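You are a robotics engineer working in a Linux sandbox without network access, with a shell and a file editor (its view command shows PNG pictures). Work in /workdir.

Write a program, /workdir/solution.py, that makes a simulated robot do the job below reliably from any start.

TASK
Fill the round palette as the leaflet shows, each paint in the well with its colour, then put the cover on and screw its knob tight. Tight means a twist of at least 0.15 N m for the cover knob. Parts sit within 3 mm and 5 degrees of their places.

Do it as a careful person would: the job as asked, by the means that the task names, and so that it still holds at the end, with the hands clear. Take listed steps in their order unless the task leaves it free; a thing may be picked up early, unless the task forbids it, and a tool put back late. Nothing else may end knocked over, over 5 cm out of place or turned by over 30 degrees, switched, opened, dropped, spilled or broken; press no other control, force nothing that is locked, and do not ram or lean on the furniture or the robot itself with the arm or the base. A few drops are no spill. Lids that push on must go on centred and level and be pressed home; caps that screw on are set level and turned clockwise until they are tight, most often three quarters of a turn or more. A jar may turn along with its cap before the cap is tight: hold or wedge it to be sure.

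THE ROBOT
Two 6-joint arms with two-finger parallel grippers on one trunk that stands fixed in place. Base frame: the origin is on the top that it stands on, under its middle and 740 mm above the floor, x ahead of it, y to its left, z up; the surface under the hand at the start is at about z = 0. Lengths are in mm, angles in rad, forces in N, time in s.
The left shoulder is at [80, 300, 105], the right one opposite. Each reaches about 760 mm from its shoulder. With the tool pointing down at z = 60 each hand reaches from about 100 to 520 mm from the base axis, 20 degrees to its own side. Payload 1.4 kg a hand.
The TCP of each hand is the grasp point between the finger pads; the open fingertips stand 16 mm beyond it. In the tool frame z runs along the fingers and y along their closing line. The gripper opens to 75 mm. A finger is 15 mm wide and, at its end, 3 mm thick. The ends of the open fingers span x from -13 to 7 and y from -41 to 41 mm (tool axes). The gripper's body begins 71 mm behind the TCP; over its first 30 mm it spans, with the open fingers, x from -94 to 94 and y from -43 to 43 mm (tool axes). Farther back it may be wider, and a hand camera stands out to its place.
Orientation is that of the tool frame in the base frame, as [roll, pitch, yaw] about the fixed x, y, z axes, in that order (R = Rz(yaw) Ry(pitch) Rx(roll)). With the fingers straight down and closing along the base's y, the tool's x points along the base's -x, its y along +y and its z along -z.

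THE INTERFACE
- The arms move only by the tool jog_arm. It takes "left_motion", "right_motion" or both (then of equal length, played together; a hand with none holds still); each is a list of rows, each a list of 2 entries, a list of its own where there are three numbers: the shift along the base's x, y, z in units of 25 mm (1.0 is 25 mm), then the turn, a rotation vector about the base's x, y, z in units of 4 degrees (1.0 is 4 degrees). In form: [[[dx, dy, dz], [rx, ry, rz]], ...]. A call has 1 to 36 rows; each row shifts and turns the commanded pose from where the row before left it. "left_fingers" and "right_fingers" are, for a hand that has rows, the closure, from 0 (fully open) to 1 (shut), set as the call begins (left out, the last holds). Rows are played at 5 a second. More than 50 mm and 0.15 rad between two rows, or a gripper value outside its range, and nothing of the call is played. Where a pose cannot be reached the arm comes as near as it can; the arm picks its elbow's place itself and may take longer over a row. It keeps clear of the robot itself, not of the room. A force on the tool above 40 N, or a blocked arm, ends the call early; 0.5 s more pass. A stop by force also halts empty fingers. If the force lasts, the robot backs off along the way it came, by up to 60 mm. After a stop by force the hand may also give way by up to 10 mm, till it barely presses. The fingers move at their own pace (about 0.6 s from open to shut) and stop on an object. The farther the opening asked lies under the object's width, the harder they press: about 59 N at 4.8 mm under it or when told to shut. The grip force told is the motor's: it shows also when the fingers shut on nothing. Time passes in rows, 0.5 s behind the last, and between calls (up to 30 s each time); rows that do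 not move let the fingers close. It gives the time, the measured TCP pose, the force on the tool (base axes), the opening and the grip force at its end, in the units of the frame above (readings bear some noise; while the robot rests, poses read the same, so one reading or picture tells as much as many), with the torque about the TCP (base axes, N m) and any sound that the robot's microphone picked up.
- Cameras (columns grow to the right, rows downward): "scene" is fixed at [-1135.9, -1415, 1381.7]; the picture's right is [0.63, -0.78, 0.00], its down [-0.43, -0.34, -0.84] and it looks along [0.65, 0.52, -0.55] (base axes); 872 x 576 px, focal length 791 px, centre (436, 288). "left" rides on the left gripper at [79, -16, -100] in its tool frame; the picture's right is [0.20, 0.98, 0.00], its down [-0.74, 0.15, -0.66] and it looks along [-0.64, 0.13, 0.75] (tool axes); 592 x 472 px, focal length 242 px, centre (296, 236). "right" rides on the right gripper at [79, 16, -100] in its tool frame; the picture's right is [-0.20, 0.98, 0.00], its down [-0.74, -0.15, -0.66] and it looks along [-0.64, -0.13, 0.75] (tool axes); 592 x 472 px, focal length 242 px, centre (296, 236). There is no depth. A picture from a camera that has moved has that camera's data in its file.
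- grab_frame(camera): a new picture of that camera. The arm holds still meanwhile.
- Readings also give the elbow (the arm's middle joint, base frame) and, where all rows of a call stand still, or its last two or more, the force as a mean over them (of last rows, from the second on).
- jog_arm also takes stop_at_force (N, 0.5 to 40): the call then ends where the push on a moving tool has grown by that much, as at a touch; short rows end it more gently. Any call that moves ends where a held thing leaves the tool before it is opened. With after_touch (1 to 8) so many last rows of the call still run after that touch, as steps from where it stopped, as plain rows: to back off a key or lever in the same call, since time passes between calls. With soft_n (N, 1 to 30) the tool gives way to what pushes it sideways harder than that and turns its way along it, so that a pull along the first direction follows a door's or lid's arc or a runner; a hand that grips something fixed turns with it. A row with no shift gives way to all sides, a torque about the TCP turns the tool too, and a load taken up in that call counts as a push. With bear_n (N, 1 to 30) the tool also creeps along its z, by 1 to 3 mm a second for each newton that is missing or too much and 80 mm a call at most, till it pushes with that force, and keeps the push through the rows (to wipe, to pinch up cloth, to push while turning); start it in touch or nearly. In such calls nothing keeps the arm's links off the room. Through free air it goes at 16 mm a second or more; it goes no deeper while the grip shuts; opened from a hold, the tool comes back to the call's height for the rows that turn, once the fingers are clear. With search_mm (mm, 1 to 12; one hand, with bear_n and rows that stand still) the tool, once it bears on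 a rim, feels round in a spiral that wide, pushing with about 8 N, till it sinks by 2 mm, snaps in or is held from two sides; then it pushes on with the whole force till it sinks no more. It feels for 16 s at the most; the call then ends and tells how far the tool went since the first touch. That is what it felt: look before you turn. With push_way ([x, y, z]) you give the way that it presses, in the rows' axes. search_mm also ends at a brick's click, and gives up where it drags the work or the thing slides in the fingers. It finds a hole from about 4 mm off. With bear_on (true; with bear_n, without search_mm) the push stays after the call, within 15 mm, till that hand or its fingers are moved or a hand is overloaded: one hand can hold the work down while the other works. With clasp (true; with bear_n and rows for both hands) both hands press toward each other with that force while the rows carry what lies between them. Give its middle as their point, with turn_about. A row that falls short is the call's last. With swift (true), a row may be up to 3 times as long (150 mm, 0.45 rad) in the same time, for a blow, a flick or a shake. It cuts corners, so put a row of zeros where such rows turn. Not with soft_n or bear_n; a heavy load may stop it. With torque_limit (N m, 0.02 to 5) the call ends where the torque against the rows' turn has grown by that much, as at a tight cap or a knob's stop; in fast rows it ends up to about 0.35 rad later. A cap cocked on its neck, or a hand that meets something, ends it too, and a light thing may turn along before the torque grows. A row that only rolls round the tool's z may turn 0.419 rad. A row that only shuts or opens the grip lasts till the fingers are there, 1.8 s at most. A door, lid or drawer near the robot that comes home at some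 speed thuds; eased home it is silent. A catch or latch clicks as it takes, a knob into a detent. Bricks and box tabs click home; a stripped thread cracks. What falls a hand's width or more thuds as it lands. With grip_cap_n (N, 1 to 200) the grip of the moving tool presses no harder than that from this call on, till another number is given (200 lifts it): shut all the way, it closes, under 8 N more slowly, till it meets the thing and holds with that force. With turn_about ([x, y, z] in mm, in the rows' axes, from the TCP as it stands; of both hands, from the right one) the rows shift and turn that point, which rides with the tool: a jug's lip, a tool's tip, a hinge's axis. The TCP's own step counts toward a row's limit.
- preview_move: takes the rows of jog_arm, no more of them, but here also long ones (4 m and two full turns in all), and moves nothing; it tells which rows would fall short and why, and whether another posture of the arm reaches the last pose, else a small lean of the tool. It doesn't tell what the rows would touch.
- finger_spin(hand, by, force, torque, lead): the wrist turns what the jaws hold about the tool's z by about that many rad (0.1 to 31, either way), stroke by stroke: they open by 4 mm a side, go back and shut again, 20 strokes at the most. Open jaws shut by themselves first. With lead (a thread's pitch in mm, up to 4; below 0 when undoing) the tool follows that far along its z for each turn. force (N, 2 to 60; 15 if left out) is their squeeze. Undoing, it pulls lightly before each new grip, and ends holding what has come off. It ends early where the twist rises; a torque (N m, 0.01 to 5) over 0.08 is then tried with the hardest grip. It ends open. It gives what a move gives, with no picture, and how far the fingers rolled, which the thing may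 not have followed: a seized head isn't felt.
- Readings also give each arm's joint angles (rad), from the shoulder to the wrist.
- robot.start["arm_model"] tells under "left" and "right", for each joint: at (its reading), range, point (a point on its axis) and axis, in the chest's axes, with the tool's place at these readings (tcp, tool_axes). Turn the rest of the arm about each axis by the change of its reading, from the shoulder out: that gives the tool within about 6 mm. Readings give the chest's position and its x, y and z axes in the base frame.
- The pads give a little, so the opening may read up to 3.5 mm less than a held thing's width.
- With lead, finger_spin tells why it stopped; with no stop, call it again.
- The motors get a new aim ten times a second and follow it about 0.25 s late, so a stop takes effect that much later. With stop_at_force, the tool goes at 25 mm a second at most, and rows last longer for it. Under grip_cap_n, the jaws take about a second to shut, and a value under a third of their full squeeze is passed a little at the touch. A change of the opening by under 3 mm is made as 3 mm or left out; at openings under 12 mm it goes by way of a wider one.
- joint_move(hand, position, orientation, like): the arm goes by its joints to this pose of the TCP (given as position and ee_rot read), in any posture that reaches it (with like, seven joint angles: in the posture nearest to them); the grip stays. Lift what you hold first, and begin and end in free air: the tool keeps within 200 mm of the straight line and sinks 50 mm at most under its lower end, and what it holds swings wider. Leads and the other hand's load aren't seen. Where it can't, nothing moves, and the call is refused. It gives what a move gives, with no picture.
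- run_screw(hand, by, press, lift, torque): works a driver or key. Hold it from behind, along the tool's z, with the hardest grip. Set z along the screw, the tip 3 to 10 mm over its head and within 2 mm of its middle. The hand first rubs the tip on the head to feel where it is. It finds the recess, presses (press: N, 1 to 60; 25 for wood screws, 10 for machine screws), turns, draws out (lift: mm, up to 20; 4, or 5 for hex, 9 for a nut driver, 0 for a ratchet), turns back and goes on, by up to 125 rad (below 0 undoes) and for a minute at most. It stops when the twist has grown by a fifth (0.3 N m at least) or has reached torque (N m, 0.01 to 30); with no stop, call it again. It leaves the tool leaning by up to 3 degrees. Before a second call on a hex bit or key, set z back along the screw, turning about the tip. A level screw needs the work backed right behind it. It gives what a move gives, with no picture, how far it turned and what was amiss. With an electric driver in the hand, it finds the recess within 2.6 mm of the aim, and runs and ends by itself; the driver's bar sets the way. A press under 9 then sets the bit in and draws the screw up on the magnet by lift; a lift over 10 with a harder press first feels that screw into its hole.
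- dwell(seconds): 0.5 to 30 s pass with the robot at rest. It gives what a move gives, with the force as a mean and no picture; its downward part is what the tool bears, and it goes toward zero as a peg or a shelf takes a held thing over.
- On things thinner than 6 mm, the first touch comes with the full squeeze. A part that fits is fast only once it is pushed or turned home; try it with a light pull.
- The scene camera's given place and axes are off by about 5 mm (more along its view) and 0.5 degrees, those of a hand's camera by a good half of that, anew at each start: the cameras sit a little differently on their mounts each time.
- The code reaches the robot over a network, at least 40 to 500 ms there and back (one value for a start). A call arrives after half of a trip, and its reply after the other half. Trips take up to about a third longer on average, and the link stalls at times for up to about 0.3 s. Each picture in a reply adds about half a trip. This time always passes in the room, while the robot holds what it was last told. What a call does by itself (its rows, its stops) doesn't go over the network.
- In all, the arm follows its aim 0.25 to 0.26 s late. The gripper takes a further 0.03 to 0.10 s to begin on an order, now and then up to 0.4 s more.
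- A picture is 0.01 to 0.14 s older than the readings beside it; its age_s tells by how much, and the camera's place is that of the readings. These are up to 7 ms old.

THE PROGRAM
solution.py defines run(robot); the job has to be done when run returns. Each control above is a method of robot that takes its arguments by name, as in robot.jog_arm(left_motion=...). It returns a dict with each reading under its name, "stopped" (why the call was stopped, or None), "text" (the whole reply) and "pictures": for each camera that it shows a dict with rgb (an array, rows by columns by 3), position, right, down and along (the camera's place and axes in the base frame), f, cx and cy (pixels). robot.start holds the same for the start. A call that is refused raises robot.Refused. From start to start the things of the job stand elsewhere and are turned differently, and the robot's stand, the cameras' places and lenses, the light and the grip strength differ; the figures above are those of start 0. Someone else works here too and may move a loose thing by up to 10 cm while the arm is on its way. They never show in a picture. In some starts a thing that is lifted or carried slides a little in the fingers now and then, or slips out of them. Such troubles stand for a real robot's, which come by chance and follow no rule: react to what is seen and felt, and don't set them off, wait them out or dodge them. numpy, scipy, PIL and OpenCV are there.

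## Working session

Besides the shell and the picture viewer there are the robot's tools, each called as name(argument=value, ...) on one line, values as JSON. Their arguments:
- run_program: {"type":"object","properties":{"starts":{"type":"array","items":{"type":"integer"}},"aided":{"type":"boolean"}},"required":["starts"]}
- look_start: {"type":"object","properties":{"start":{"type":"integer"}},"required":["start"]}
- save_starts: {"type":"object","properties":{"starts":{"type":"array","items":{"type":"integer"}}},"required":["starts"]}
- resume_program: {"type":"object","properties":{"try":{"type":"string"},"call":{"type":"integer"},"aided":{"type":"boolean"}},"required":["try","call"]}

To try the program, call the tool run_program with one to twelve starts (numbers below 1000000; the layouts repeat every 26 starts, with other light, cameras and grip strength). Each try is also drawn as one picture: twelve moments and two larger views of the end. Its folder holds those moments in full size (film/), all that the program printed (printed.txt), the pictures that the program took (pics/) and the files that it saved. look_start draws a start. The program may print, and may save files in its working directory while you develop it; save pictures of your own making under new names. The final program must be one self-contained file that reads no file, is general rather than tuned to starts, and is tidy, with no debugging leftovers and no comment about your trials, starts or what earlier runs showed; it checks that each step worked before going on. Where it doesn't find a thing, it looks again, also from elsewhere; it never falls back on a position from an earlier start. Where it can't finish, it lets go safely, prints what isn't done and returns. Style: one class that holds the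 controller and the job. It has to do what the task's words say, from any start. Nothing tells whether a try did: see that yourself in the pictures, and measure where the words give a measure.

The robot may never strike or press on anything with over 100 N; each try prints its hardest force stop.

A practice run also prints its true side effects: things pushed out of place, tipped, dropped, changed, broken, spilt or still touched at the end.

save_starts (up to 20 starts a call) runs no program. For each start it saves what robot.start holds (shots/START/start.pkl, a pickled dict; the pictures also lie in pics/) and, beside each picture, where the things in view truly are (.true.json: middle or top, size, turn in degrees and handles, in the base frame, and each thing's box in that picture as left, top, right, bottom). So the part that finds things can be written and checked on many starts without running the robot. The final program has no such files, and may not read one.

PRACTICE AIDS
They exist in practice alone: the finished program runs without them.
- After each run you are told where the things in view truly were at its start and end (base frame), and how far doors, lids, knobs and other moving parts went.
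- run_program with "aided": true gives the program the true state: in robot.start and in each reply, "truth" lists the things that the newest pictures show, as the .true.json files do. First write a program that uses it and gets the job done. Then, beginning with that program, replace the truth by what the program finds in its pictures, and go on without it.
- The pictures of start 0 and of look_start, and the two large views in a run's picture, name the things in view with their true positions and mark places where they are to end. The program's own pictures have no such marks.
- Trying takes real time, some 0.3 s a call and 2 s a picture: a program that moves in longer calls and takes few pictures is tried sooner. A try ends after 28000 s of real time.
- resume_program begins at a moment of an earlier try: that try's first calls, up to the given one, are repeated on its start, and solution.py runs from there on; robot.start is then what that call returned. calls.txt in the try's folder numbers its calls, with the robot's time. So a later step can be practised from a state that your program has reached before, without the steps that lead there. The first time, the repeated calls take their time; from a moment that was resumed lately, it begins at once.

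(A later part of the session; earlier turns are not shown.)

```bash
cd /workdir && cat src/a_head.py
```

```text
"""Fill the colour-wheel palette, put its cover on and screw the knob tight.

Every part is found by fitting its outline to the pictures of the hand cameras.  A Kalman filter
over these fits calibrates both arms while they work.  The right hand does all the fitting and
aligns each part with its seat in one and the same picture; parts beyond its reach, or lying the
wrong way round for its wrist, are first set down on a free spot.  Lengths are in mm.
"""
import contextlib
import itertools
import re
from types import SimpleNamespace

import cv2
import numpy as np
from scipy.spatial.transform import Rotation

DEG = np.pi / 180
HANDS = ("left", "right")

# The parts, in the leaflet's order, with the bearing of their seats on the palette.
POTS = {"black": 60, "grey": 300, "brown": 180}
PANS = {"pink": 225, "red": 270, "orange": 315, "yellow": 0,
        "green": 45, "teal": 90, "blue": 135, "purple": 180}
PARTS = [*POTS, *PANS, "cover", "knob"]
THINGS = ["palette", *PARTS]

# Paints in a white-balanced picture: hue, its tolerance, least saturation, colour against white.
PAINTS = {"pink": (330, 15, 0.22, (1.0, 0.54, 0.77)), "red": (0, 9, 0.35, (0.76, 0.24, 0.24)),
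          "orange": (18, 8, 0.5, (0.94, 0.44, 0.22)), "yellow": (47, 8, 0.56, (0.95, 0.78, 0.17)),
          "green": (110, 28, 0.25, (0.31, 0.62, 0.25)), "teal": (183, 20, 0.28, (0.2, 0.67, 0.69)),
          "blue": (227, 19, 0.3, (0.25, 0.36, 0.74)), "purple": (272, 22, 0.25, (0.4, 0.24, 0.58))}

# The palette.
PALETTE_RADIUS, RIM_Z, FLOOR_Z, POST_Z = 113.0, 20.8, 12.0, 70.0
WELL_RADIUS, RING_RADIUS, DAB_RADII = 74.0, 28.54, (75.2, 100.65)

# The leaflet stands against the back wall and leans back from its front edge.
LEAFLET_WIDTH, LEAFLET_DEPTH, LEAFLET_LEAN = 420.0, 193.0, 35 * DEG

# Each kind of thing: height, width between the fingers, where it is gripped, radius of its footprint.
HEIGHT = {"pan": 20.0, "pot": 20.0, "cover": 37.0, "knob": 17.0}
WIDTH = {"pan": 38.8, "pot": 27.0, "cover": 30.0, "knob": 32.0, "palette": 8.0}
TIPS_ABOVE_FOOT = {"pan": 10.5, "pot": 10.5, "cover": 23.0, "knob": 5.0, "palette": 61.0}
RADIUS = {"pan": 41.0, "pot": 13.5, "cover": 111.0, "knob": 16.0, "palette": PALETTE_RADIUS}

# The round things as obstacles: the radius and the top of each of their discs.
DISCS = {"pot": [(13.5, 20)], "knob": [(16, 17)], "cover": [(111, 19), (15, 37)],
         "palette": [(PALETTE_RADIUS, RIM_Z - 3), (9, POST_Z)]}

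# How high the hand waits above a grip, and how much wider than the part it opens.
HOVER, SLACK = 36.0, 17.0

# The height of a part's foot where it enters its seat, and how far it then sinks.
MOUTH_Z = {"pan": RIM_Z, "pot": RIM_Z, "cover": POST_Z - 17, "knob": POST_Z}
SINK = {"pan": 9.0, "pot": 9.0, "cover": 9.0, "knob": 4.5}

# The knob's thread, and the twist in N m that it is given beyond the wrist's own friction.
PITCH, TWIST = 1.25, 0.3

# The arms: joint angles are counted from the posture with the upper arm up and the tool down.
UPPER_ARM, FOREARM, WRIST, SHOULDER = 264.0, np.array([245.0, 0, 60]), 74.0, 20.0
TCP_FROM_WRIST = np.array([44.0, 0, 166.3])
TOOL_DOWN = np.diag([-1.0, 1, -1, 1])
OPEN_WIDTH, TIP_Z = 75.0, 15.0
FRICTION_BAND = np.array([6, 12, 10, 9, 9, 7]) * 1e-3
JOINT_PLAY = np.array([1.4, 0.6, 0.35, 1.2, 0.5, 0.35]) * 1e-3
JOINT_DRIFT = np.array([0.14, 0.22, 0.16, 0.14, 0.28, 0.16]) * DEG
JOINT_LIMITS = np.array([[-2.5, -1.4, -1.4, -3.0, -1.4, -2.0], [2.5, 2.0, 1.44, -0.07, 1.4, 2.0]])
ARM_STATES = 16

# Balls that fill the right hand: place in the tool's frame, and radius.  Those of a finger move
# out with it; the last one stands for the camera's line of sight.
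FINGER_BALLS = np.array([[0, 1, -2, 10.5], [-35, 6, -26, 10.5], [-4, 12, -60, 17.5], [-77, 9, -64, 21.5]])
HAND_BALLS = np.array([[-43, 0, -72, 50], [82, 18, -118, 20], [40, 8, -35, 6]])

# Capsules of the robot's body as the right arm meets it: two ends, and radius.  They are the pole's
# foot, the pole, the feet of both arms, and the other arm at rest.
BODY = np.array([[-4, 0, 0, -4, 0, 31, 55], [38, 0, 0, -167, 0, 500, 25], [60, -370, 46, 60, -230, 46, 41],
                 [60, 370, 46, 60, 230, 46, 41], [80, 300, 105, 57, 300, 370, 60],
                 [260, 330, 150, 300, 335, 330, 90]])

# Places to look from: hand, and the wrist's swing, radius, height, lean and roll.
LOOKOUTS = [
    ("right", 25, 300, 190, 0, 0), ("right", -25, 250, 190, 0, 0), ("right", 35, 250, 190, 0, -50),
    ("right", 35, 160, 190, 0, -100), ("right", -40, 200, 240, 15, -50), ("right", -10, 300, 240, 15, 0),
    ("right", 95, 160, 190, 0, 100), ("right", 5, 300, 240, 15, 100), ("right", -25, 300, 190, 15, 100),
    ("right", -100, 160, 240, 15, -50),
    ("left", 35, 250, 240, 15, 0), ("left", 35, 300, 240, 15, -100), ("left", 20, 300, 190, 0, 100),
    ("left", 50, 250, 190, 15, 100), ("left", 80, 200, 240, 15, 50), ("left", 5, 300, 190, 0, -50),
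    ("left", 35, 160, 190, 0, -100)]
REST = (-8, 240, 185, 0, 0)


def kind_of(name):
    return "pan" if name in PANS else "pot" if name in POTS else name


def title_of(name):
    return f"the {name} {kind_of(name)}" if kind_of(name) != name else f"the {name}"


def frame(position=(0, 0, 0), turn=(0, 0, 0)):
    """A 4 x 4 pose from a position and a rotation vector."""
    pose = np.eye(4)
    pose[:3, :3] = cv2.Rodrigues(np.array(turn, float))[0]
    pose[:3, 3] = position
    return pose


def upright(x, y, z=0.0, yaw=0.0):
    return frame((x, y, z), (0, 0, yaw))


def inverse(pose):
    return np.linalg.inv(pose)


def carry(pose, points):
    return np.asarray(points, float) @ pose[:3, :3].T + pose[:3, 3]


def nudged(pose, step):
    """The pose turned about its own origin by step[:3] and shifted by step[3:], in outer axes."""
    moved = frame(turn=step[:3]) @ pose
    moved[:3, 3] = pose[:3, 3] + step[3:]
    return moved


def raised(pose, height):
    return frame((0, 0, height)) @ pose


def backed(tool, height):
    """The tool drawn back along its fingers until it is so much higher."""
    return tool @ frame((0, 0, height / tool[2, 2]))


def difference(pose, origin):
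    """The step that nudges origin into pose."""
    turn = Rotation.from_matrix(pose[:3, :3] @ origin[:3, :3].T).as_rotvec()
    return np.r_[turn, pose[:3, 3] - origin[:3, 3]]


def yaw_of(pose):
    return np.arctan2(pose[1, 0] - pose[0, 1], pose[0, 0] + pose[1, 1])


def lean_of(pose):
    return np.arccos(np.clip(pose[2, 2], -1, 1))


def wrapped(angle):
    return (angle + np.pi) % (2 * np.pi) - np.pi


def length(vector):
    return np.linalg.norm(vector, axis=-1)


def unit(vector):
    return vector / np.maximum(length(vector), 1e-9)[..., None]


def spokes(count):
    """Level unit vectors, evenly spread."""
    angle = np.arange(count) * 2 * np.pi / count
    return np.stack([np.cos(angle), np.sin(angle), 0 * angle], 1)


def grid(reach, step):
    """Level offsets on a square grid."""
    ticks = np.arange(-reach, reach + 1e-6, step)
    return np.stack(np.broadcast_arrays(ticks[:, None], ticks, 0.0), -1).reshape(-1, 3)


def seat_of(name):
    """Where a part belongs, in the palette's frame."""
    if name in PANS:
        return upright(0, 0, FLOOR_Z, PANS[name] * DEG) @ upright(WELL_RADIUS, 0)
    if name in POTS:
        return upright(0, 0, FLOOR_Z, POTS[name] * DEG) @ upright(RING_RADIUS, 0)
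    return upright(0, 0, RIM_Z + (HEIGHT["cover"] if name == "knob" else 0))


# An outline is an array of edge samples.  Each has four vectors: its place, the edge's
# direction, the way to its brighter side, and the side from which it shows (zero: any side).

def line(start, end, count, bright, shows=(0, 0, 0)):
    start, end = np.array(start, float), np.array(end, float)
    places = start + (end - start) * np.linspace(0.1, 0.9, count)[:, None]
    return np.stack(np.broadcast_arrays(places, unit(end - start), bright, shows), 1)


def circle(centre, radius, count, bright, shows=0):
    out = spokes(count)
    return np.stack([centre + radius * out, np.cross([0, 0, 1], out), bright * out, shows * out], 1)


def placed(pose, outline):
    moved = outline @ pose[:3, :3].T
    moved[:, 0] += pose[:3, 3]
    return moved


def trapezoid(inset, z):
    """The corners of a pan, clockwise from above, drawn in by inset."""
    def corner(x, side):
        half = (WELL_RADIUS + x) * np.tan(np.pi / 8) - (2.45 + inset) / np.cos(np.pi / 8)
        return x, side * half, z
    x = WIDTH["pan"] / 2 - inset
    return np.array([corner(x, 1), corner(x, -1), corner(-x, -1), corner(-x, 1)])


def polygon(corners, spacing, shows=0):
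    """The sides of a level clockwise polygon that is darker than what surrounds it."""
    sides = []
    for start, end in zip(corners, np.roll(corners, -1, 0)):
        out = unit(np.cross([0, 0, 1], end - start))
        sides.append(line(start, end, round(length(end - start) / spacing), out, shows * out))
    return np.concatenate(sides)


def palette_outline():
    edges = [circle([0, 0, RIM_Z], PALETTE_RADIUS, 160, -1)]
    for name in PANS:
        well = seat_of(name)
        edges.append(placed(well, polygon(trapezoid(-0.58, RIM_Z - FLOOR_Z), 5)))
        edges.append(placed(well, line((-24.1, -20, RIM_Z - FLOOR_Z), (-24.1, 20, RIM_Z - FLOOR_Z),
                                       8, (1, 0, 0))))
    for name in POTS:
        centre = np.r_[seat_of(name)[:2, 3], RIM_Z]
        edges += [circle(centre, 14.08, 20, 1), circle(centre, 17.12, 20, -1)]
    return np.concatenate(edges)


def finger_outline(side):
    """The silhouette of the end of a wide open finger, in the tool's frame."""
    y = side * OPEN_WIDTH / 2
    return np.concatenate([
        line((7, y + side * 2.39, 13), (7, y + side * 5.24, -3), 10, (0, side, 0)),
        line((-10.39, y, 9), (-28.38, y, -16), 10, (0, -side, 0)),
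        line((6, y + side * 0.5, 14.66), (6, y + side * 2, 14.66), 3, (0, 0, 1))])


OUTLINES = {
    "fingers": np.concatenate([finger_outline(-1), finger_outline(1)]),
    "palette": palette_outline(),
    "pan": np.concatenate([polygon(trapezoid(1.96, 20), 2.5, 1), polygon(trapezoid(1.96, 18.5), 2.5, -1)]),
    "pot": circle([0, 0, 20], 11.94, 60, 1),
    "cover": np.concatenate([circle([0, 0, 37], 4.75, 30, 1), circle([0, 0, 37], 14.75, 40, 0, -1),
                             circle([0, 0, 17.2], 14.9, 40, 0, 1), circle([0, 0, 16.6], 110.7, 48, -1, -1)]),
    "knob": np.concatenate([circle([0, 0, 17], 4.2, 20, 1), circle([0, 0, 16.1], 15.7, 48, 1, -1),
                            circle([0, 0, 2.6], 15.6, 48, 1, 1)]),
}

# Between the fingers, the far side of a pot's paint is lost in the shade.
HELD_OUTLINES = {**OUTLINES, "pot": np.concatenate([
    circle([0, 0, 20], 11.94, 60, 1, 1), circle([0, 0, 20], 13.5, 40, 0, -1), circle([0, 0, 0], 13.5, 40, 0, 1)])}


def cylinder(radius, bottom, top):
    rim = radius * spokes(16)
    return np.concatenate([rim + [0, 0, bottom], rim + [0, 0, top]])


# Convex hulls of what hides other things.
HULLS = {"pan": np.concatenate([trapezoid(0, 0), trapezoid(0, 20)]), "pot": cylinder(13.5, 0, 20),
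         "cover": cylinder(15, 17, 37), "knob": cylinder(16, 0, 17), "palette": cylinder(4, 6, POST_Z)}

# Sections through a finger, from its tip to its root: z, the two ends in x, thickness.
FINGER = [(15, -6, 7, 2.5), (-4, -20, 8, 7), (-35, -42, 10, 21), (-58, -68, 12, 36), (-72, -94, 14, 40)]


def gripper_hulls(width):
    """Convex pieces of the gripper with its fingers width apart, in the tool's frame."""
    hulls = [np.array(list(itertools.product((-94, 2), (-50, 50), (-62, -100))), float)]
    for side in (-1, 1):
        rings = [[(x, side * (width / 2 + y), z) for x in (back, front) for y in (0, thick)]
                 for z, back, front, thick in FINGER]
        hulls += [np.array(low + high, float) for low, high in zip(rings, rings[1:])]
    return hulls


def gripper_points(width):
    """Points all over the gripper and its camera, in the tool's frame."""
    hulls = gripper_hulls(width)
    return np.concatenate([(hull[:, None] + hull)[np.triu_indices(len(hull))] / 2 for hull in hulls]
                          + [cylinder(34, -130, -90) + [75, 0, 0]])


OPEN_GRIPPER = gripper_points(60)


def clearing_z(name):
    """How high a part's foot has to be to come over its seat."""
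    return 43.0 if name in PANS else POST_Z + 10


def width_of(name, hold):
    """How far a thing keeps the fingers apart, given their pose in its frame or the reverse."""
    skew = abs(hold[1, 1]) if name in PANS else 0
    return (WIDTH[kind_of(name)] + 25 * skew) / np.sqrt(1 - skew ** 2)


def opening_for(name, hold):
    return min(width_of(name, hold) + SLACK, OPEN_WIDTH)


def hold_of(name, turn, tilt=0.0, sway=0.0):
    """The tool's pose in the frame of a thing that it grips."""
    low = (tilt or sway) and name not in ("cover", "palette")
    tips = 7.5 if low else TIPS_ABOVE_FOOT[kind_of(name)]
    return (upright(0, 0, tips, turn) @ TOOL_DOWN @ frame(turn=(sway, 0, 0)) @ frame(turn=(0, tilt, 0))
            @ frame((0, 0, -TIP_Z)))


def resting_hold(name, grip):
    """The hold for setting a part down: as it is gripped, unless the fingers would meet the table first.

    Then the hand stays upright and the table rights the part."""
    hold = inverse(grip)
    if carry(hold, gripper_points(opening_for(name, hold)))[:, 2].min() > -4:
        return hold
    return hold_of(name, yaw_of(hold @ TOOL_DOWN))


PAN_SIDES = polygon(trapezoid(0, 0), 40)


def gap_to(name, pose, points):
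    """How far points lie from a thing at pose."""
    local = carry(inverse(pose), points)
    if name in PANS:
        outside = (local @ PAN_SIDES[:, 2].T - (PAN_SIDES[:, 0] * PAN_SIDES[:, 2]).sum(1)).max(-1)
        layers = [(outside, HEIGHT["pan"])]
    else:
        layers = [(length(local[..., :2]) - radius, top) for radius, top in DISCS[kind_of(name)]]
    return np.min([np.hypot(outside.clip(0), (local[..., 2] - top).clip(0)) for outside, top in layers], 0)


def project(view, points):
    """Pixels of points in the base frame; those behind the camera land outside the picture."""
    local = (points - view.pose[:3, 3]) @ view.pose[:3, :3]
    return view.focal * local[..., :2] / np.maximum(local[..., 2:], 5.0) + view.centre


def cast(view, pixels, z):
    """Where the rays through these pixels meet the level z."""
    flat = (np.asarray(pixels, float) - view.centre) / view.focal
    rays = np.concatenate([flat, np.ones_like(flat[..., :1])], -1) @ view.pose[:3, :3].T
    return view.pose[:3, 3] + rays * (z - view.pose[2, 3]) / np.minimum(rays[..., 2:], -0.05)


def sample(image, pixels):
    """Nearest values of an image at pixels; zero outside it."""
    column, row = np.moveaxis(np.floor(np.clip(pixels, -1, 9999)).astype(int), -1, 0)
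    inside = (column >= 0) & (row >= 0) & (column < image.shape[1]) & (row < image.shape[0])
    values = image[np.where(inside, row, 0), np.where(inside, column, 0)]
    values[~inside] = 0
    return values


def paint_mask(hsv, colour):
    hue, tolerance, saturation, _ = PAINTS[colour]
    off = np.abs((hsv[..., 0] - hue + 180) % 360 - 180)
    return (off < tolerance) & (hsv[..., 1] > saturation) & (hsv[..., 2] > 25)


def wood_mask(hsv):
    return (np.abs(hsv[..., 0] - 37) < 12) & (np.abs(hsv[..., 1] - 0.37) < 0.2) & (hsv[..., 2] > 25)


TABLE = (grid(500, 5) + [300, -100, 0]).reshape(201, 201, 3)


class Failure(Exception):
    """A step did not work out."""


class NotFound(Failure):
    """A thing does not show from any of the lookouts."""


class OutOfReach(Failure):
    """An arm can't get to where it has to."""
```

```bash
cd /workdir && cat src/f_job.py src/g_knob.py src/h_main.py
```

```text
    # ------------------------------------------------------------ fetching

    def missing(self, names):
        return [name for name in names if name not in self.known and name not in self.seated]

    def survey(self, wanted):
        """Look round the table until the wanted things are found, first with the nearer hand."""
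        for nearer, (hand, *lookout) in itertools.product((True, False), LOOKOUTS):
            sides = ["left" if kind_of(name) in ("pan", "knob") and name not in self.lost else "right"
                     for name in self.missing(wanted)]
            if any((side == hand) == nearer for side in sides):
                self.take_turn(hand)
                with contextlib.suppress(OutOfReach):
                    self.travel(hand, self.lookout(hand, *lookout), None if self.arms[hand].held else OPEN_WIDTH)
                self.see_all(self.look(hand), self.missing(wanted))

    def find(self, name):
        self.survey([name])
        if self.missing([name]):
            raise NotFound(f"{title_of(name)} is nowhere to be seen")

    def grips(self, hand, width):
        """Whether the fingers are about so far apart."""
        return abs(self.readings[hand + "_grip_width"] - width) < max(5, 0.15 * width)

    def has_load(self, hand):
        return self.grips(hand, width_of(self.arms[hand].held, self.arms[hand].grip))

    def grasp(self, hand, name, hold):
        """Close a hand on a thing.  Gives its pose in the hand, or None if it lies somewhere else."""
        pose = self.known[name]
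        self.take_turn(hand)
        self.tried.append(pose @ hold)
        self.travel(hand, backed(pose @ hold, HOVER), opening_for(name, hold))
        for height in (HOVER, 20, 0, 0, 0):
            if height < HOVER:
                self.settle(hand, backed(pose @ hold, height), 8 if height else 12)
            view = self.look(hand)
            if name == "palette":
                seen = self.see_palette(view)
            elif height == HOVER:
                seen = self.see_all(view, [name])[name]
            else:
                seen = self.see_part(view, name, trusted=True)
                seen = pose if seen is None and self.looks_like(view, name, pose) else seen
            if seen is None:
                del self.known[name]
            if seen is None or length((seen - pose)[:2, 3]) > 25:
                return None
            if self.known[name][2, 3] == 0:
                seen = upright(*seen[:3, 3], yaw_of(seen))
            pose = seen if name in PANS else seen @ upright(0, 0, 0, yaw_of(inverse(seen) @ pose))
            error = difference(view.tool, pose @ hold)
            if height == 0 and length(error[3:5]) < 1.5 and abs(error[5]) < 1.0:
                break
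        self.set_fingers(hand, 0)
        if width_of(name, hold) > WIDTH[kind_of(name)] + 3:
            view, skew = self.look(hand), np.arctan(hold[1, 1] / hold[0, 1])
            poses = [pose @ upright(0, 0, 0, turn) for turn in np.linspace(0, skew, 11)]
            pose = self.best_match(view, name, OUTLINES["pan"], poses, grid(16, 1), view.clear)
        grip = inverse(view.tool) @ pose
        if not self.grips(hand, width_of(name, grip)):
            self.set_fingers(hand, opening_for(name, hold))
            self.take_as_lost(name)
            raise Failure("the fingers did not close on it")
        return grip

    def pick(self, name, hand, hold):
        """Take a part up, unless it turns out to lie somewhere else."""
        arm, grip = self.arms[hand], self.grasp(hand, name, hold)
        if grip is not None:
            arm.held, arm.grip = name, grip
            arm.grip[1, 3] = 0
            self.lift(hand, 30 if self.known[name][2, 3] == 0 else POST_Z - self.known[name][2, 3])
            self.check_load(self.look(hand))
            self.lost.discard(name)
            self.tried.clear()

    def slide_palette(self):
        """Draw the palette by its post to where the right hand reaches its empty seats."""
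        hand, hold, shift = self.plan_slide()
        if self.grasp(hand, "palette", hold) is None:
            return
        arm, start, way = self.arms[hand], self.tool_pose(hand), unit(shift)
        for _ in range(int(length(shift) / 8) + 14):
            done = (self.tool_pose(hand) - start)[:3, 3] @ way
            if done > length(shift):
                break
            lack = self.aim_at(hand, frame((done + 8) * way) @ start) - self.read_joints(hand)
            self.play(hand, self.paced(hand, [arm.aim + lack], 4))
        self.play(hand, self.paced(hand, [self.read_joints(hand)], 10))
        self.set_fingers(hand, opening_for("palette", hold))
        self.lift(hand, 40)
        self.see_all(self.look(hand))
        self.tried.clear()

    def check_load(self, view):
        if not (self.has_load(view.hand) and self.see_load(view)):
            raise Failure("it does not show between the fingers")

    def release(self, hand, gap):
        arm = self.arms[hand]
        self.set_fingers(hand, min(width_of(arm.held, arm.grip) + 2 * gap, OPEN_WIDTH))
        arm.held = None

    def over_spot(self, hand, spot, height):
        """The tool pose that holds a hand's part so high over a spot."""
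        arm = self.arms[hand]
        return raised(spot @ resting_hold(arm.held, arm.grip), height)

    def lower_onto(self, hand, spot):
        """Set the held part on the spot under it and let go."""
        self.settle(hand, self.over_spot(hand, spot, 0.5), 6)
        self.known[self.arms[hand].held] = spot
        self.release(hand, 8)
        self.tried.clear()
        self.lift(hand, 30)

    def set_down(self, hand):
        """Put the held part on a free spot where the right hand can take it."""
        arm = self.arms[hand]
        for _ in range(3):
            spot = self.free_spot(hand, arm.held, resting_hold(arm.held, arm.grip))
            if spot is None:
                break
            self.travel(hand, self.over_spot(hand, spot, 34))
            view = self.look(hand)
            self.see_all(view)
            if not self.has_load(hand):
                raise Failure("it is no longer in the fingers")
            self.see_load(view)
            self.tried.append(self.over_spot(hand, spot, 0))
            if self.is_free(arm.held, spot, resting_hold(arm.held, arm.grip), 1):
                return self.lower_onto(hand, spot)
        raise Failure("there is no free spot for it")

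    def fetch(self, name):
        """Get a part into the right hand, held so that it can be fitted, unless it is in its seat."""
        right = self.arms["right"]
        for _ in range(20):
            holder = next((hand for hand in HANDS if self.arms[hand].held), None)
            self.find("palette")
            if name in self.seated or right.held == name and self.seat_for(name, inverse(right.grip)) is not None:
                return
            if holder:
                self.set_down(holder)
            elif name not in self.known:
                self.find(name)
            elif self.reaches_seat(name):
                self.pick(*self.plan_fetch(name))
            else:
                self.slide_palette()
        raise Failure("it could not be taken")

    # ------------------------------------------------------------ fitting

    def over_seat(self, seat, z):
        """The tool pose that holds the right hand's part over a seat, with its foot at z."""
        return raised(self.known["palette"] @ seat, z - seat[2, 3]) @ inverse(self.arms["right"].grip)

    def sight(self):
        """Look at the palette and the held part.  Tells whether the palette is where it was."""
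        view, before = self.look("right"), self.known["palette"]
        seen = self.see_palette(view)
        self.check_load(view)
        if seen is None:
            del self.known["palette"]
        return seen is not None and length((seen - before)[:2, 3]) < 10

    def approach(self, name):
        """Bring the held part to just above its seat.  Gives the seat."""
        for _ in range(4):
            self.find("palette")
            seat = self.seat_for(name, inverse(self.arms["right"].grip))
            if seat is None:
                raise Failure("its seat is out of reach")
            self.travel("right", self.over_seat(seat, clearing_z(name)))
            if self.sight():
                self.settle("right", self.over_seat(seat, MOUTH_Z[kind_of(name)] + 6), 10)
                if self.sight():
                    return seat
                self.lift("right", clearing_z(name) - MOUTH_Z[kind_of(name)])
        raise Failure("the palette does not stay in its place")

    def load_z(self):
        return (self.tool_pose("right") @ self.arms["right"].grip)[2, 3]

    def shake_down(self, seat, z, width):
        """Lower the held part to z, shaking it so that it finds its way in."""
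        end = self.aim_at("right", self.over_seat(seat, z))
        path = np.linspace(self.arms["right"].aim, end, max(round(self.load_z() - z), 2))
        widths = np.r_[np.full(len(path), width), np.linspace(width, 0.3, 6)]
        self.play("right", self.shaken(np.vstack([path, [end] * 6]), widths))

    def gauge_depth(self, z):
        """The held part rests with its foot at z: that tells how far it is from the camera."""
        arm, view = self.arms["right"], self.look("right")
        palette = self.see_palette(view)
        self.check_load(view)
        if palette is not None:
            part = view.tool @ arm.grip
            ray = carry(part, [0, 0, HEIGHT[kind_of(arm.held)]]) - view.pose[:3, 3]
            excess = (inverse(palette) @ part)[2, 3] - z
            if abs(excess) < 7:
                arm.grip = inverse(view.tool) @ frame(-ray * excess / ray[2]) @ part

    def bounce(self, name, seat):
        """Gauge the held part where it sits up on the edge of its seat, and raise it again."""
        mouth = MOUTH_Z[kind_of(name)]
        self.gauge_depth(mouth - 0.5)
        self.lift("right", 16)
        self.settle("right", self.over_seat(seat, mouth + 6), 8)
        return seat if self.sight() else self.approach(name)

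    def insert(self, name):
        """Lower the held part into its seat, feeling round for it if it sits up on the edge."""
        seat, mouth, sink = self.approach(name), MOUTH_Z[kind_of(name)], SINK[kind_of(name)]
        if name == "knob":
            beside = seat @ frame(7 * inverse(self.arms["right"].grip)[:3, 1])
            self.settle("right", self.over_seat(beside, mouth + 6), 4)
            self.shake_down(beside, mouth - 6, 1.2)
            seat = self.bounce(name, seat)
        for attempt, offset in enumerate(np.vstack([np.zeros((2, 3)), 1.6 * spokes(6)])):
            aim = seat @ frame(offset + ([-0.6, 0, 0] if name in PANS else 0))
            self.shake_down(aim, mouth - sink - 3, 2.3 if attempt else 1.6)
            if self.load_z() < mouth - 0.5 - sink / 2:
                return seat
            seat = self.bounce(name, seat)
        raise Failure("it does not go into its seat")

    def take_back(self, name, tool):
        """Close the right hand again where it let go of a part."""
        arm = self.arms["right"]
        self.set_fingers("right", width_of(name, arm.grip) + (8 if name in PANS else 16))
        self.settle("right", backed(tool, 20), 6)
        self.settle("right", tool, 8)
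        self.set_fingers("right", 0)
        if self.grips("right", width_of(name, arm.grip)):
            arm.held, self.known[name] = name, tool @ arm.grip
            self.lost.discard(name)

    def fit_part(self, name):
        """Put a part into its place and check that it sits there.  The knob stays in the fingers."""
        self.fetch(name)
        if name in self.seated:
            return
        seat = self.insert(name)
        if name == "knob":
            self.arms["right"].held = None
            return self.take_as_seated(name)
        if name == "cover":
            self.shake_down(seat, RIM_Z - 3, 1.2)
        tool = self.tool_pose("right")
        self.release("right", 4)
        self.take_as_lost(name)
        for _ in range(2):
            self.lift("right", 30)
            self.see_all(self.look("right"))
            if name in self.seated:
                return
        if name not in self.known:
            self.take_back(name, tool)
        raise Failure("it does not sit in its seat")

    # ------------------------------------------------------------ screwing the knob

    def at_knob(self, z, yaw):
        """The tool pose that grips the knob on the post, with its foot at z."""
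        return upright(*self.known["palette"][:2, 3], z, yaw) @ hold_of("knob", 0)

    def stroke_yaws(self, z):
        """The yaws through which the right hand can turn the knob, in clockwise order."""
        x, y = self.known["palette"][:2, 3] - self.arms["right"].base[:2]
        yaws = np.arctan2(y, x) + np.arange(105, -106, -5) * DEG
        yaws = [yaw for yaw in yaws if self.can_work("right", self.at_knob(z, yaw), 4)]
        if len(yaws) < 6:
            raise Failure("the post is out of reach")
        return yaws

    def twist(self, angle, pace, push=0.0, **options):
        """Turn the hand clockwise about the post, following the thread.  Tells whether it got there."""
        x, y = self.known["palette"][:2, 3]
        tool = upright(-x, -y, -push) @ self.tool_pose("right")
        turns = np.linspace(0, angle, int(angle / pace) + 2)[1:]
        path = [self.aim_at("right", upright(x, y, -PITCH * turn / (2 * np.pi), -turn) @ tool)
                for turn in turns]
        try:
            self.play("right", path, **options)
        except Failure:
            return False
        return True

    def takes_twist(self, friction):
        """Whether the gripped knob stands a twist without turning on."""
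        for angle in (0.06, 0.08, 0.1):
            self.twist(angle, 0.02)
            if self.readings["right_moment"][2] > friction + TWIST:
                return True
        return False

    def knob_z(self, z):
        """Look how high the knob's foot is on the post; it is expected near z."""
        view = self.look("right")
        palette = self.see_palette(view)
        z = None if palette is None else self.see_knob(view, palette, z)
        if z is None:
            self.seated.remove("knob")
            self.take_as_lost("knob")
            raise Failure("it is not on the post")
        return z

    def go_back(self, z, yaws):
        """Let go of the knob, and turn the hand back round it to the first of these yaws."""
        self.set_fingers("right", WIDTH["knob"] + 14)
        now = yaws[-1] + wrapped(yaw_of(self.tool_pose("right") @ TOOL_DOWN) - yaws[-1] - 2) + 2
        knots = [self.aim_at("right", self.at_knob(z + 1, yaw)) for yaw in np.linspace(now, yaws[0], 16)]
        self.play("right", self.paced("right", knots, 25))
        self.settle("right", self.at_knob(z, yaws[0]), 6)

    def screw_knob(self):
        """Turn the knob on the post, stroke by stroke, until it is down and tight."""
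        down, z, drags, turned = seat_of("knob")[2, 3], POST_Z - SINK["knob"], [], 0.0
        if not self.grips("right", WIDTH["knob"]):
            self.take_turn("right")
            self.travel("right", raised(self.at_knob(z, self.stroke_yaws(z)[0]), HOVER), WIDTH["knob"] + 14)
            z = self.knob_z((z + down) / 2)
        while turned < 70:
            yaws, start, tight = self.stroke_yaws(z), yaw_of(self.tool_pose("right") @ TOOL_DOWN), False
            middle = yaws[len(yaws) // 2]
            angle = max(wrapped(start - middle) + middle - yaws[-1], 0.5)
            if self.grips("right", WIDTH["knob"]):
                if self.twist(angle, 0.125 if z > down + 1.5 else 0.07, 2.0, torque_limit=TWIST):
                    drags.append(self.readings["right_moment"][2])
                else:
                    tight = self.takes_twist(np.clip(np.median(drags or [0.1]), 0, 0.2))
            turned += angle
            self.go_back(z, yaws)
            z = self.knob_z(z)
            if tight and z < down + 1.2:
                return
            self.set_fingers("right", 0)
        raise Failure("it does not come tight")

    # ------------------------------------------------------------ the job

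    def begin(self):
        for hand in HANDS:
            picture = self.readings["pictures"][hand]
            self.see_fingers(self.new_view(hand, picture))
            self.see_all(self.new_view(hand, picture), THINGS)
        self.survey(THINGS)

    def recover(self):
        """After a mishap: get the working hand into free air, and see what has become of its load."""
        hand = self.working
        arm = self.arms[hand]
        self.readings = self.robot.dwell(seconds=1.0)
        if arm.held and not self.has_load(hand):
            self.take_as_lost(arm.held)
            arm.held = None
        self.draw_up(hand)
        view = self.look(hand)
        self.see_all(view, self.lost)
        if arm.held and not self.see_load(view):
            self.set_down(hand)

    def draw_up(self, hand):
        """Raise a hand clear of all things, letting go of what it can't take along."""
        if not self.arms[hand].held:
            self.set_fingers(hand, min(self.readings[hand + "_grip_width"] + 12, OPEN_WIDTH))
        self.lift(hand, max(110 - self.tool_pose(hand)[2, 3], 25 if self.arms[hand].held else 10))
        if not self.arms[hand].held:
            self.set_fingers(hand, OPEN_WIDTH)

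    def do(self, name):
        """Fit one part, beginning again after each mishap."""
        mishaps = []
        while len(mishaps) < 8:
            try:
                if mishaps:
                    self.recover()
                self.fit_part(name)
                if name == "knob":
                    self.screw_knob()
                return
            except (Failure, self.robot.Refused) as failure:
                print(f"Trouble with {title_of(name)}: {failure}.")
                mishaps.append(failure)
                if sum(isinstance(mishap, NotFound) for mishap in mishaps) == 3:
                    break
        raise Failure(mishaps[-1])

    def leave(self):
        """Put back what is still held, and draw both hands back."""
        for hand in sorted(HANDS, key=lambda hand: hand != self.working):
            try:
                if self.arms[hand].held:
                    spot = self.known[self.arms[hand].held]
                    self.draw_up(hand)
                    self.travel(hand, self.over_spot(hand, spot, 34))
                    self.lower_onto(hand, spot)
                self.draw_up(hand)
                self.travel(hand, self.lookout(hand, *REST))
            except (Failure, self.robot.Refused) as failure:
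                print(f"the {hand} hand can't draw back: {failure}")

    def run(self):
        undone = list(PARTS)
        try:
            self.begin()
            while undone:
                self.do(undone[0])
                undone.pop(0)
        except (Failure, self.robot.Refused) as failure:
            print(f"Not done: {', '.join(map(title_of, undone))} ({failure}).")
        else:
            print("The palette is filled, its cover is on and the knob is tight.")
        self.leave()
```

```bash
cd /workdir && cat src/e_plan.py src/b_model.py
```

```text
    # ------------------------------------------------------------ planning

    def leeway(self, hand, tool, width, rise=24):
        """How far a hand stays from the robot's body at a pose and behind it, if the arm reaches both."""
        gaps = []
        for z in (0, rise):
            joints = self.joints_for(hand, backed(tool, z), 0.03)
            if joints is None:
                return -np.inf
            gaps.append(self.body_gap(hand, joints, width))
        return min(gaps)

    def can_work(self, hand, tool, rise=24):
        return self.leeway(hand, tool, 55, rise) > 18

    def hindrance(self, hand, tool, width):
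        """How many poses round a grip the controller refuses an empty hand; endless if on the way to it."""
        if self.leeway(hand, tool, width) > 25:
            return 0
        self.take_turn(hand)
        if abs(self.readings[hand + "_grip_width"] - width) > 2:
            self.set_fingers(hand, width)
        try:
            way = self.route(hand, backed(tool, HOVER), width)[::2]
            way += [self.aim_at(hand, backed(tool, z)) for z in (20, 10, 0)]
        except OutOfReach:
            return np.inf
        ring = [self.joints_for(hand, frame(radius * out) @ tool) for radius in (4, 8) for out in spokes(6)]
        reached = [joints for joints in ring if joints is not None]
        refused = self.refused(hand, way + reached)
        return np.inf if refused and refused[0] < len(way) else len(refused) + len(ring) - len(reached)

    def gaps(self, name, points):
        """How far points stay from all things but the named one, the leaflet included."""
        things = dict(self.known)
        if "palette" in things and name != "palette":
            things.update({part: things["palette"] @ seat_of(part) for part in self.seated})
        things.pop(name, None)
        return np.min([self.leaflet_gap(points) - 8] + [gap_to(*thing, points) for thing in things.items()], 0)

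    def room(self, name, pose, hold):
        """How far the gripper, opened for this hold, stays from the table and the other things."""
        points = carry(pose @ hold, gripper_points(opening_for(name, hold)))
        return min(25.0, points[:, 2].min() + 10, self.gaps(name, points).min())

    def seat_turns(self, name, hold, palette):
        """The turns about its axis at which a part held so may be fitted, the best first."""
        if name in PANS:
            return [0.0]
        if name in POTS:
            yaws = np.array([0, 180, 12, -12, 168, 192]) * DEG
        else:
            swing = self.posture_of("right", palette @ hold_of(name, 0))[0]
            yaws = swing - yaw_of(palette) + np.array([0, 30, -30, 60, -60, 90, -90]) * DEG
        return yaws - yaw_of(hold @ TOOL_DOWN)

    def seat_for(self, name, hold, shift=(0, 0, 0)):
        """The pose in the palette's frame at which the right hand can fit a part held so, or None."""
        width = width_of(name, hold)
        low = carry(hold, gripper_points(width))[:, 2].min() < TIPS_ABOVE_FOOT[kind_of(name)] - 3
        askew = width > WIDTH[kind_of(name)] + 3 or lean_of(hold @ TOOL_DOWN) > 7 * DEG
        if name != "cover" and (low or askew or length(hold[:2, 3]) > 9):
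            return None
        palette, rise = frame(shift) @ self.known["palette"], clearing_z(name) - seat_of(name)[2, 3] - 5
        for turn in self.seat_turns(name, hold, palette):
            seat = seat_of(name) @ upright(0, 0, 0, turn)
            if self.can_work("right", palette @ seat @ hold, rise):
                return seat
        return None

    def reaches_seat(self, name, shift=(0, 0, 0)):
        """Whether the right hand can fit a part at all, with the palette shifted so."""
        return any(self.seat_for(name, hold_of(name, turn * DEG), shift) is not None for turn in (-90, 90))

    def misses(self, tool):
        """How often something was tried in vain at about this tool pose."""
        return sum(length(difference(tool, tried) * [60, 60, 60, 1, 1, 1]) < 25 for tried in self.tried)

    def holds(self, hand, name, pose, slants):
        """The ways in which a hand can grip a part at pose, each with what it costs.

        A slant is the hand's tilt, its sway and its skew to the part's faces, in degrees."""
        found = []
        for turn, (tilt, sway, skew) in itertools.product((90, 270) if name in PANS else range(0, 360, 15), slants):
            hold = hold_of(name, (turn + skew) * DEG, tilt * DEG, sway * DEG)
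            tool = pose @ hold
            leeway = self.leeway(hand, tool, opening_for(name, hold))
            room = self.room(name, pose, hold) if leeway > -5 else 0
            if room > 2:
                cost = abs(tilt) + 3 * (abs(sway) + abs(skew)) + 4 * abs(self.posture_of(hand, tool)[5])
                cost += 150 / room + 3 * max(20 - leeway, 0)
                found.append((cost + 100 * self.misses(tool), hand, hold))
        return found

    def fitting_holds(self, name, pose):
        """The holds from which the right hand can go on to fit the part, the best first."""
        found = sorted(self.holds("right", name, pose, [(0, 0, 0)]), key=lambda way: way[0])
        later = not self.reaches_seat(name)
        return (hold for cost, _, hold in found if cost < 100 and (later or self.seat_for(name, hold) is not None))

    def slanted_holds(self, name):
        """The ways in which either hand can grip a thing where it is, the best first."""
        sideways = [(0, -6, 6, -12, 12), (0, -15, 15, -30, 30)] if name in PANS else [(0,), (0,)]
        slants = list(itertools.product(range(-40, 41, 8), *sideways))
        ways = [way for hand in HANDS for way in self.holds(hand, name, self.known[name], slants)]
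        yield from (way[1:] for way in sorted(ways, key=lambda way: way[0])[:60])

    def is_free(self, name, pose, hold, gap):
        """Whether a part held so can be set down at pose, with this gap to all other things."""
        footprint = carry(pose, OUTLINES[kind_of(name)][::3, 0] * [1, 1, 0])
        return self.gaps(name, footprint).min() > gap + 3 and self.room(name, pose, hold) > gap

    def free_spot(self, hand, name, hold):
        """Where a hand can set down a part held so, for the right hand to take and fit it; or None.

        A part whose turn has not come is only put out of the way."""
        spots = grid(300, 20) + [200, -160, 0]
        gaps = self.gaps(name, spots) - (20 if name in PANS else RADIUS[kind_of(name)])
        reach = length(spots[:, :2] - self.arms["right"].base[:2])
        way = length(spots - self.known[name][:3, 3])
        usable = (gaps > 8) & (reach > 210) & (reach < 440) & (spots[:, 0] > 160)
        costs = 1200 / gaps.clip(1, 60) + np.abs(reach - 330) / 6 + way / 30 + (spots[:, 0] - 345).clip(0)
        if name != self.due():
            usable, costs = usable & (way > 80), costs + spots[:, 1] / 3
        for spot in spots[usable][np.argsort(costs[usable])]:
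            poses = [upright(*spot, turn) for turn in np.arange(0, 360, 15) * DEG]
            poses = [pose for pose in poses if self.can_work(hand, pose @ hold)
                     and not self.misses(pose @ hold) and self.is_free(name, pose, hold, 6)]
            poses.sort(key=lambda pose: abs(self.posture_of(hand, pose @ hold)[5]))
            for pose in poses[:None if name in PANS else 1]:
                if all(next(self.fitting_holds(name, pose @ upright(0, 0, 0, turn)), None) is not None
                       for turn in (0, -0.15, 0.15)):
                    return pose
        return None

    def plan_grip(self, name):
        """Which hand can take a part and how, or None.  If it can be, so that it is fitted at once."""
        pose = self.known[name]
        direct = [("right", hold) for hold in itertools.islice(self.fitting_holds(name, pose), 8)]
        best, least, hopeless = None, np.inf, []
        for rank, (hand, hold) in enumerate(itertools.chain(direct, self.slanted_holds(name))):
            if hopeless.count(hand) > 5:
                continue
            cost = rank + 8 * self.hindrance(hand, pose @ hold, opening_for(name, hold))
            if cost < least and (rank < len(direct) or self.free_spot(hand, name, hold) is not None):
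                best, least = (hand, hold), cost
            elif cost < least:
                hopeless.append(hand)
            if least <= rank + 1:
                break
        return best

    def plan_fetch(self, name):
        """What to take next, with which hand and how: this part, or else one that is in its way."""
        way = self.plan_grip(name)
        if way:
            return name, *way
        others = [other for other in self.known if other not in (name, "palette")]
        for other in sorted(others, key=lambda other: length((self.known[other] - self.known[name])[:2, 3])):
            pose = self.known.pop(other)
            helps = self.plan_grip(name)
            self.known[other] = pose
            way = helps and self.plan_grip(other)
            if way:
                return other, *way
        raise Failure("there is no way to take it and bring it to its seat")

    def plan_slide(self):
        """The shortest free shift of the palette that brings its empty seats within reach.

        Gives it with the hand and the hold on the post that can make it."""
        pose, rim = self.known["palette"], PALETTE_RADIUS * spokes(48)
        shifts, ways = grid(100, 10), list(self.slanted_holds("palette"))
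        for shift in shifts[np.argsort(length(shifts))]:
            swept = carry(pose, rim) + np.linspace(0.3, 1, 6)[:, None, None] * shift
            if self.gaps("palette", swept).min() > 0 and all(
                    self.reaches_seat(name, shift + slip) for name in PARTS if name not in self.seated
                    for slip in 8 * spokes(4)):
                for hand, hold in ways:
                    if self.can_work(hand, frame(shift) @ pose @ hold):
                        return hand, hold, shift
        raise Failure("the palette is out of reach")


class PaletteJob:
    """The controller of both arms, and the job that they do."""

    def __init__(self, robot):
        self.robot = robot
        self.readings = robot.start
        self.arms = {hand: self.new_arm(hand) for hand in HANDS}
        self.state = np.zeros(2 * ARM_STATES + 3 * len(THINGS))
        self.covariance = np.eye(len(self.state))
        self.known = {}         # name: its last seen pose in the base frame
        self.seated = []        # the parts that are in their seats
        self.bare = np.zeros(TABLE.shape[:2], np.float32)   # over TABLE: above 0 wood, below 0 hidden
        self.leaflet = None     # the middle of its front edge
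        self.tried = []         # the tool poses at which gripping or setting down came to nothing
        self.lost = set()       # the parts that have left the fingers and may lie on something
        self.working = None     # the hand that the other one has made way for
        for hand in HANDS:
            self.arms[hand].aim = self.arms[hand].looked_from = self.read_joints(hand)
            self.init_calibration(hand)

    def due(self):
        """The part whose turn it is."""
        return next((name for name in PARTS if name not in self.seated), None)

    def take_as_seated(self, name):
        self.seated.append(name)
        self.known.pop(name, None)
        self.lost.discard(name)

    def take_as_lost(self, name):
        self.known.pop(name, None)
        self.lost.add(name)

    # ------------------------------------------------------------ kinematics and calibration

    def new_arm(self, hand):
        picture = self.readings["pictures"][hand]
        camera = frame(picture["position"])
        camera[:3, :3] = Rotation.from_matrix(
            np.stack([picture[axis] for axis in ("right", "down", "along")], 1)).as_matrix()
        foot = self.readings["arm_model"][hand]["point"][0]
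        first = ARM_STATES * HANDS.index(hand)
        return SimpleNamespace(
            base=np.array([foot[0], foot[1], 0]) + self.readings["chest position"],
            mount=inverse(self.read_tool(hand)) @ camera, states=slice(first, first + ARM_STATES),
            aim=None, looked_from=None, held=None, grip=None, greys=[], levels=[])

    def read_tool(self, hand):
        turn = Rotation.from_euler("xyz", self.readings[hand + "_ee_rot"]).as_rotvec()
        return frame(self.readings[hand + "_position"], turn)

    def read_joints(self, hand):
        q = self.readings[hand + "_joint angles"]
        side = 1 if hand == "right" else -1
        joints = np.array([side * q[0], q[1], q[3] - np.pi / 2, q[4] - np.pi / 2,
                           side * (np.pi / 2 - q[5]), -side * q[6]])
        from_pose = self.solve(hand, self.read_tool(hand))
        if from_pose is None or np.abs(from_pose - joints).max() > 0.01:
            return joints
        return (joints + from_pose) / 2

    def chain(self, hand, joints):
        """The nominal tool pose at these joint angles, and a point and the axis of each joint."""
        offsets = [self.arms[hand].base, (SHOULDER, 0, 0), (0, 0, UPPER_ARM), FOREARM,
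                   (0, 0, -WRIST), (0, 0, 0)]
        pose, points, axes = np.eye(4), [], []
        for offset, index, angle in zip(offsets, (2, 1, 1, 1, 0, 2), joints):
            pose = pose @ frame(offset, np.eye(3)[index] * angle)
            points.append(pose[:3, 3])
            axes.append(pose[:3, index])
        return pose @ TOOL_DOWN @ frame(TCP_FROM_WRIST), np.array(points), np.array(axes)

    def posture_of(self, hand, tool):
        """The swing, radius and height of the wrist, and its pitch, sway and roll."""
        wrist = carry(tool, -TCP_FROM_WRIST) - self.arms[hand].base
        swing = np.arctan2(wrist[1], wrist[0])
        turn = upright(0, 0, 0, -swing) @ tool @ TOOL_DOWN
        return np.array([swing, length(wrist[:2]), wrist[2], np.arctan2(turn[0, 2], turn[2, 2]),
                         -np.arcsin(turn[1, 2]), np.arctan2(turn[1, 0], turn[1, 1])])

    def tool_of(self, hand, posture):
        swing, radius, height, pitch, sway, roll = posture
        return (upright(*self.arms[hand].base, swing) @ frame((radius, 0, height), (0, pitch, 0))
                @ frame(turn=(sway, 0, 0)) @ upright(0, 0, 0, roll) @ TOOL_DOWN @ frame(TCP_FROM_WRIST))

    def solve(self, hand, tool):
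        """The nominal joint angles for a tool pose, or None if it is too far away."""
        swing, radius, height, pitch, sway, roll = self.posture_of(hand, tool)
        x, z = radius - SHOULDER + WRIST * np.sin(pitch), height + WRIST * np.cos(pitch)
        span, forearm = np.hypot(x, z), length(FOREARM)
        if not 60 < span < UPPER_ARM + forearm - 1:
            return None
        shoulder = np.arctan2(x, z) - np.arccos(
            (UPPER_ARM ** 2 + span ** 2 - forearm ** 2) / (2 * UPPER_ARM * span))
        elbow = np.arccos((span ** 2 - UPPER_ARM ** 2 - forearm ** 2) / (2 * UPPER_ARM * forearm))
        elbow -= np.arctan2(FOREARM[0], FOREARM[2])
        return np.array([swing, shoulder, elbow, pitch - shoulder - elbow, sway, roll])

    def loads(self, hand, joints):
        """Roughly, the torque of the arm's own weight on each joint, in N m."""
        tool, points, axes = self.chain(hand, joints)
        centres = np.array([points[1:3].mean(0), points[2:4].mean(0), points[4] + 50 * tool[:3, 2]])
        weights = np.array([0.012, 0.010, 0.013])
        beyond = np.arange(6)[:, None] <= [1, 2, 5]
        torques = np.cross(centres - points[:, None], [0, 0, -1.0]) * (weights * beyond)[..., None]
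        return (torques.sum(1) * axes).sum(1)

    def joint_errors(self, hand, joints):
        """How far the true joint angles lie from those read: offsets, and sag under load."""
        values = self.state[self.arms[hand].states]
        return values[:6] + np.r_[0, values[6:10], 0] * self.loads(hand, joints)

    def true_pose(self, hand, joints):
        """Where the tool truly is at these joint readings, as far as the calibration tells."""
        return self.chain(hand, joints + self.joint_errors(hand, joints))[0]

    def tool_pose(self, hand):
        return self.true_pose(hand, self.read_joints(hand))

    def joints_for(self, hand, tool, margin=0.0):
        """The joint readings at which the tool truly has this pose; None if it is out of reach."""
        joints = self.solve(hand, tool)
        if joints is None:
            return None
        joints = joints - self.joint_errors(hand, joints)
        inside = (joints > JOINT_LIMITS[0] + margin) & (joints < JOINT_LIMITS[1] - margin)
        return joints if inside.all() else None

    def mount_of(self, hand):
        arm = self.arms[hand]
        return nudged(arm.mount, self.state[arm.states][10:])

    def sensitivity(self, hand, joints, point):
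        """How a thing seen at point turns and shifts with each of the arm's calibration values."""
        tool, points, axes = self.chain(hand, joints)
        camera = (tool @ self.arms[hand].mount)[:3, 3]
        by_joint = np.hstack([axes, np.cross(axes, point - points)])
        by_sag = (by_joint * self.loads(hand, joints)[:, None])[1:5]
        own = tool[:3, :3].T
        return np.vstack([by_joint, by_sag, np.hstack([own, np.cross(own, point - camera)]),
                          np.hstack([0 * own, own])]).T

    def init_calibration(self, hand):
        """The joints may read some degrees wrong, but so that the TCP is only some mm off."""
        states = self.arms[hand].states
        self.state[states][6:10] = [0.0008, 0.002, 0.009, 0.009]
        spread = np.r_[np.array([1, 1.5, 2, 3.5, 2, 3.5]) * DEG, 0.0008, 0.002, 0.004, 0.006,
                       [0.2 * DEG] * 3, [3.0] * 3]
        self.covariance[states, states] = np.diag(spread ** 2)
        joints = self.read_joints(hand)
        rows = np.zeros((3, len(self.state)))
        rows[:, states.start:states.start + 6] = self.sensitivity(
            hand, joints, self.read_tool(hand)[:3, 3])[3:, :6]
        self.learn(rows, np.zeros(3), np.eye(3) * 4.0 ** 2)

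    def drift(self, hand, way):
        """The errors of the joints wander as the arm moves; way is in rad."""
        offsets = self.arms[hand].states.start + np.arange(6)
        self.covariance[offsets, offsets] += JOINT_DRIFT ** 2 * way

    def learn(self, rows, residual, noise):
        """One Kalman update."""
        spread = rows @ self.covariance @ rows.T + noise
        gain = np.linalg.solve(spread, rows @ self.covariance).T
        self.state += gain @ residual
        self.covariance -= gain @ spread @ gain.T
        self.covariance = (self.covariance + self.covariance.T) / 2

    @staticmethod
    def states_of(name):
        first = 2 * ARM_STATES + 3 * THINGS.index(name)
        return slice(first, first + 3)

    def reset_place(self, name, pose):
        """Take a thing to lie roughly at pose, wherever it was before."""
        states = self.states_of(name)
        self.state[states] = [yaw_of(pose), pose[0, 3], pose[1, 3]]
        self.covariance[states, :] = self.covariance[:, states] = 0
        self.covariance[states, states] = np.diag([0.5, 30.0, 30.0]) ** 2

    def absorb(self, view, name, fit):
        """Learn from the sight of a thing.  Gives its pose, or None if it isn't flat on the table."""
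        states, arm = self.states_of(name), self.arms[view.hand]
        by_arm = self.sensitivity(view.hand, view.joints, fit.pose[:3, 3])
        rows = np.zeros((6, len(self.state)))
        rows[:, arm.states] = -by_arm
        rows[2:5, states] = np.eye(3)
        play = by_arm[:, :6] * JOINT_PLAY
        noise = fit.covariance + play @ play.T
        self.covariance[states, states] += np.diag([0.001, 0.1, 0.1]) ** 2
        for doubt in range(name not in self.known, 3 if name == "palette" else 2):
            if doubt:
                self.reset_place(name, fit.pose)
            if doubt == 2:
                self.drift(view.hand, 10)
            yaw, x, y = self.state[states]
            if kind_of(name) not in ("pan", "palette"):
                yaw = yaw_of(fit.pose)
            residual = difference(fit.pose, upright(x, y, 0, yaw))
            pull = np.linalg.solve(rows @ self.covariance @ rows.T + noise, residual)
            if residual @ pull < 30:
                self.learn(rows, residual, noise)
                before = view.pose
                self.pose_view(view)
                return view.pose @ inverse(before) @ nudged(fit.pose, -fit.covariance @ pull)
        return fit.pose if abs(fit.pose[2, 3]) < 5 and lean_of(fit.pose) < 4 * DEG else None
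```

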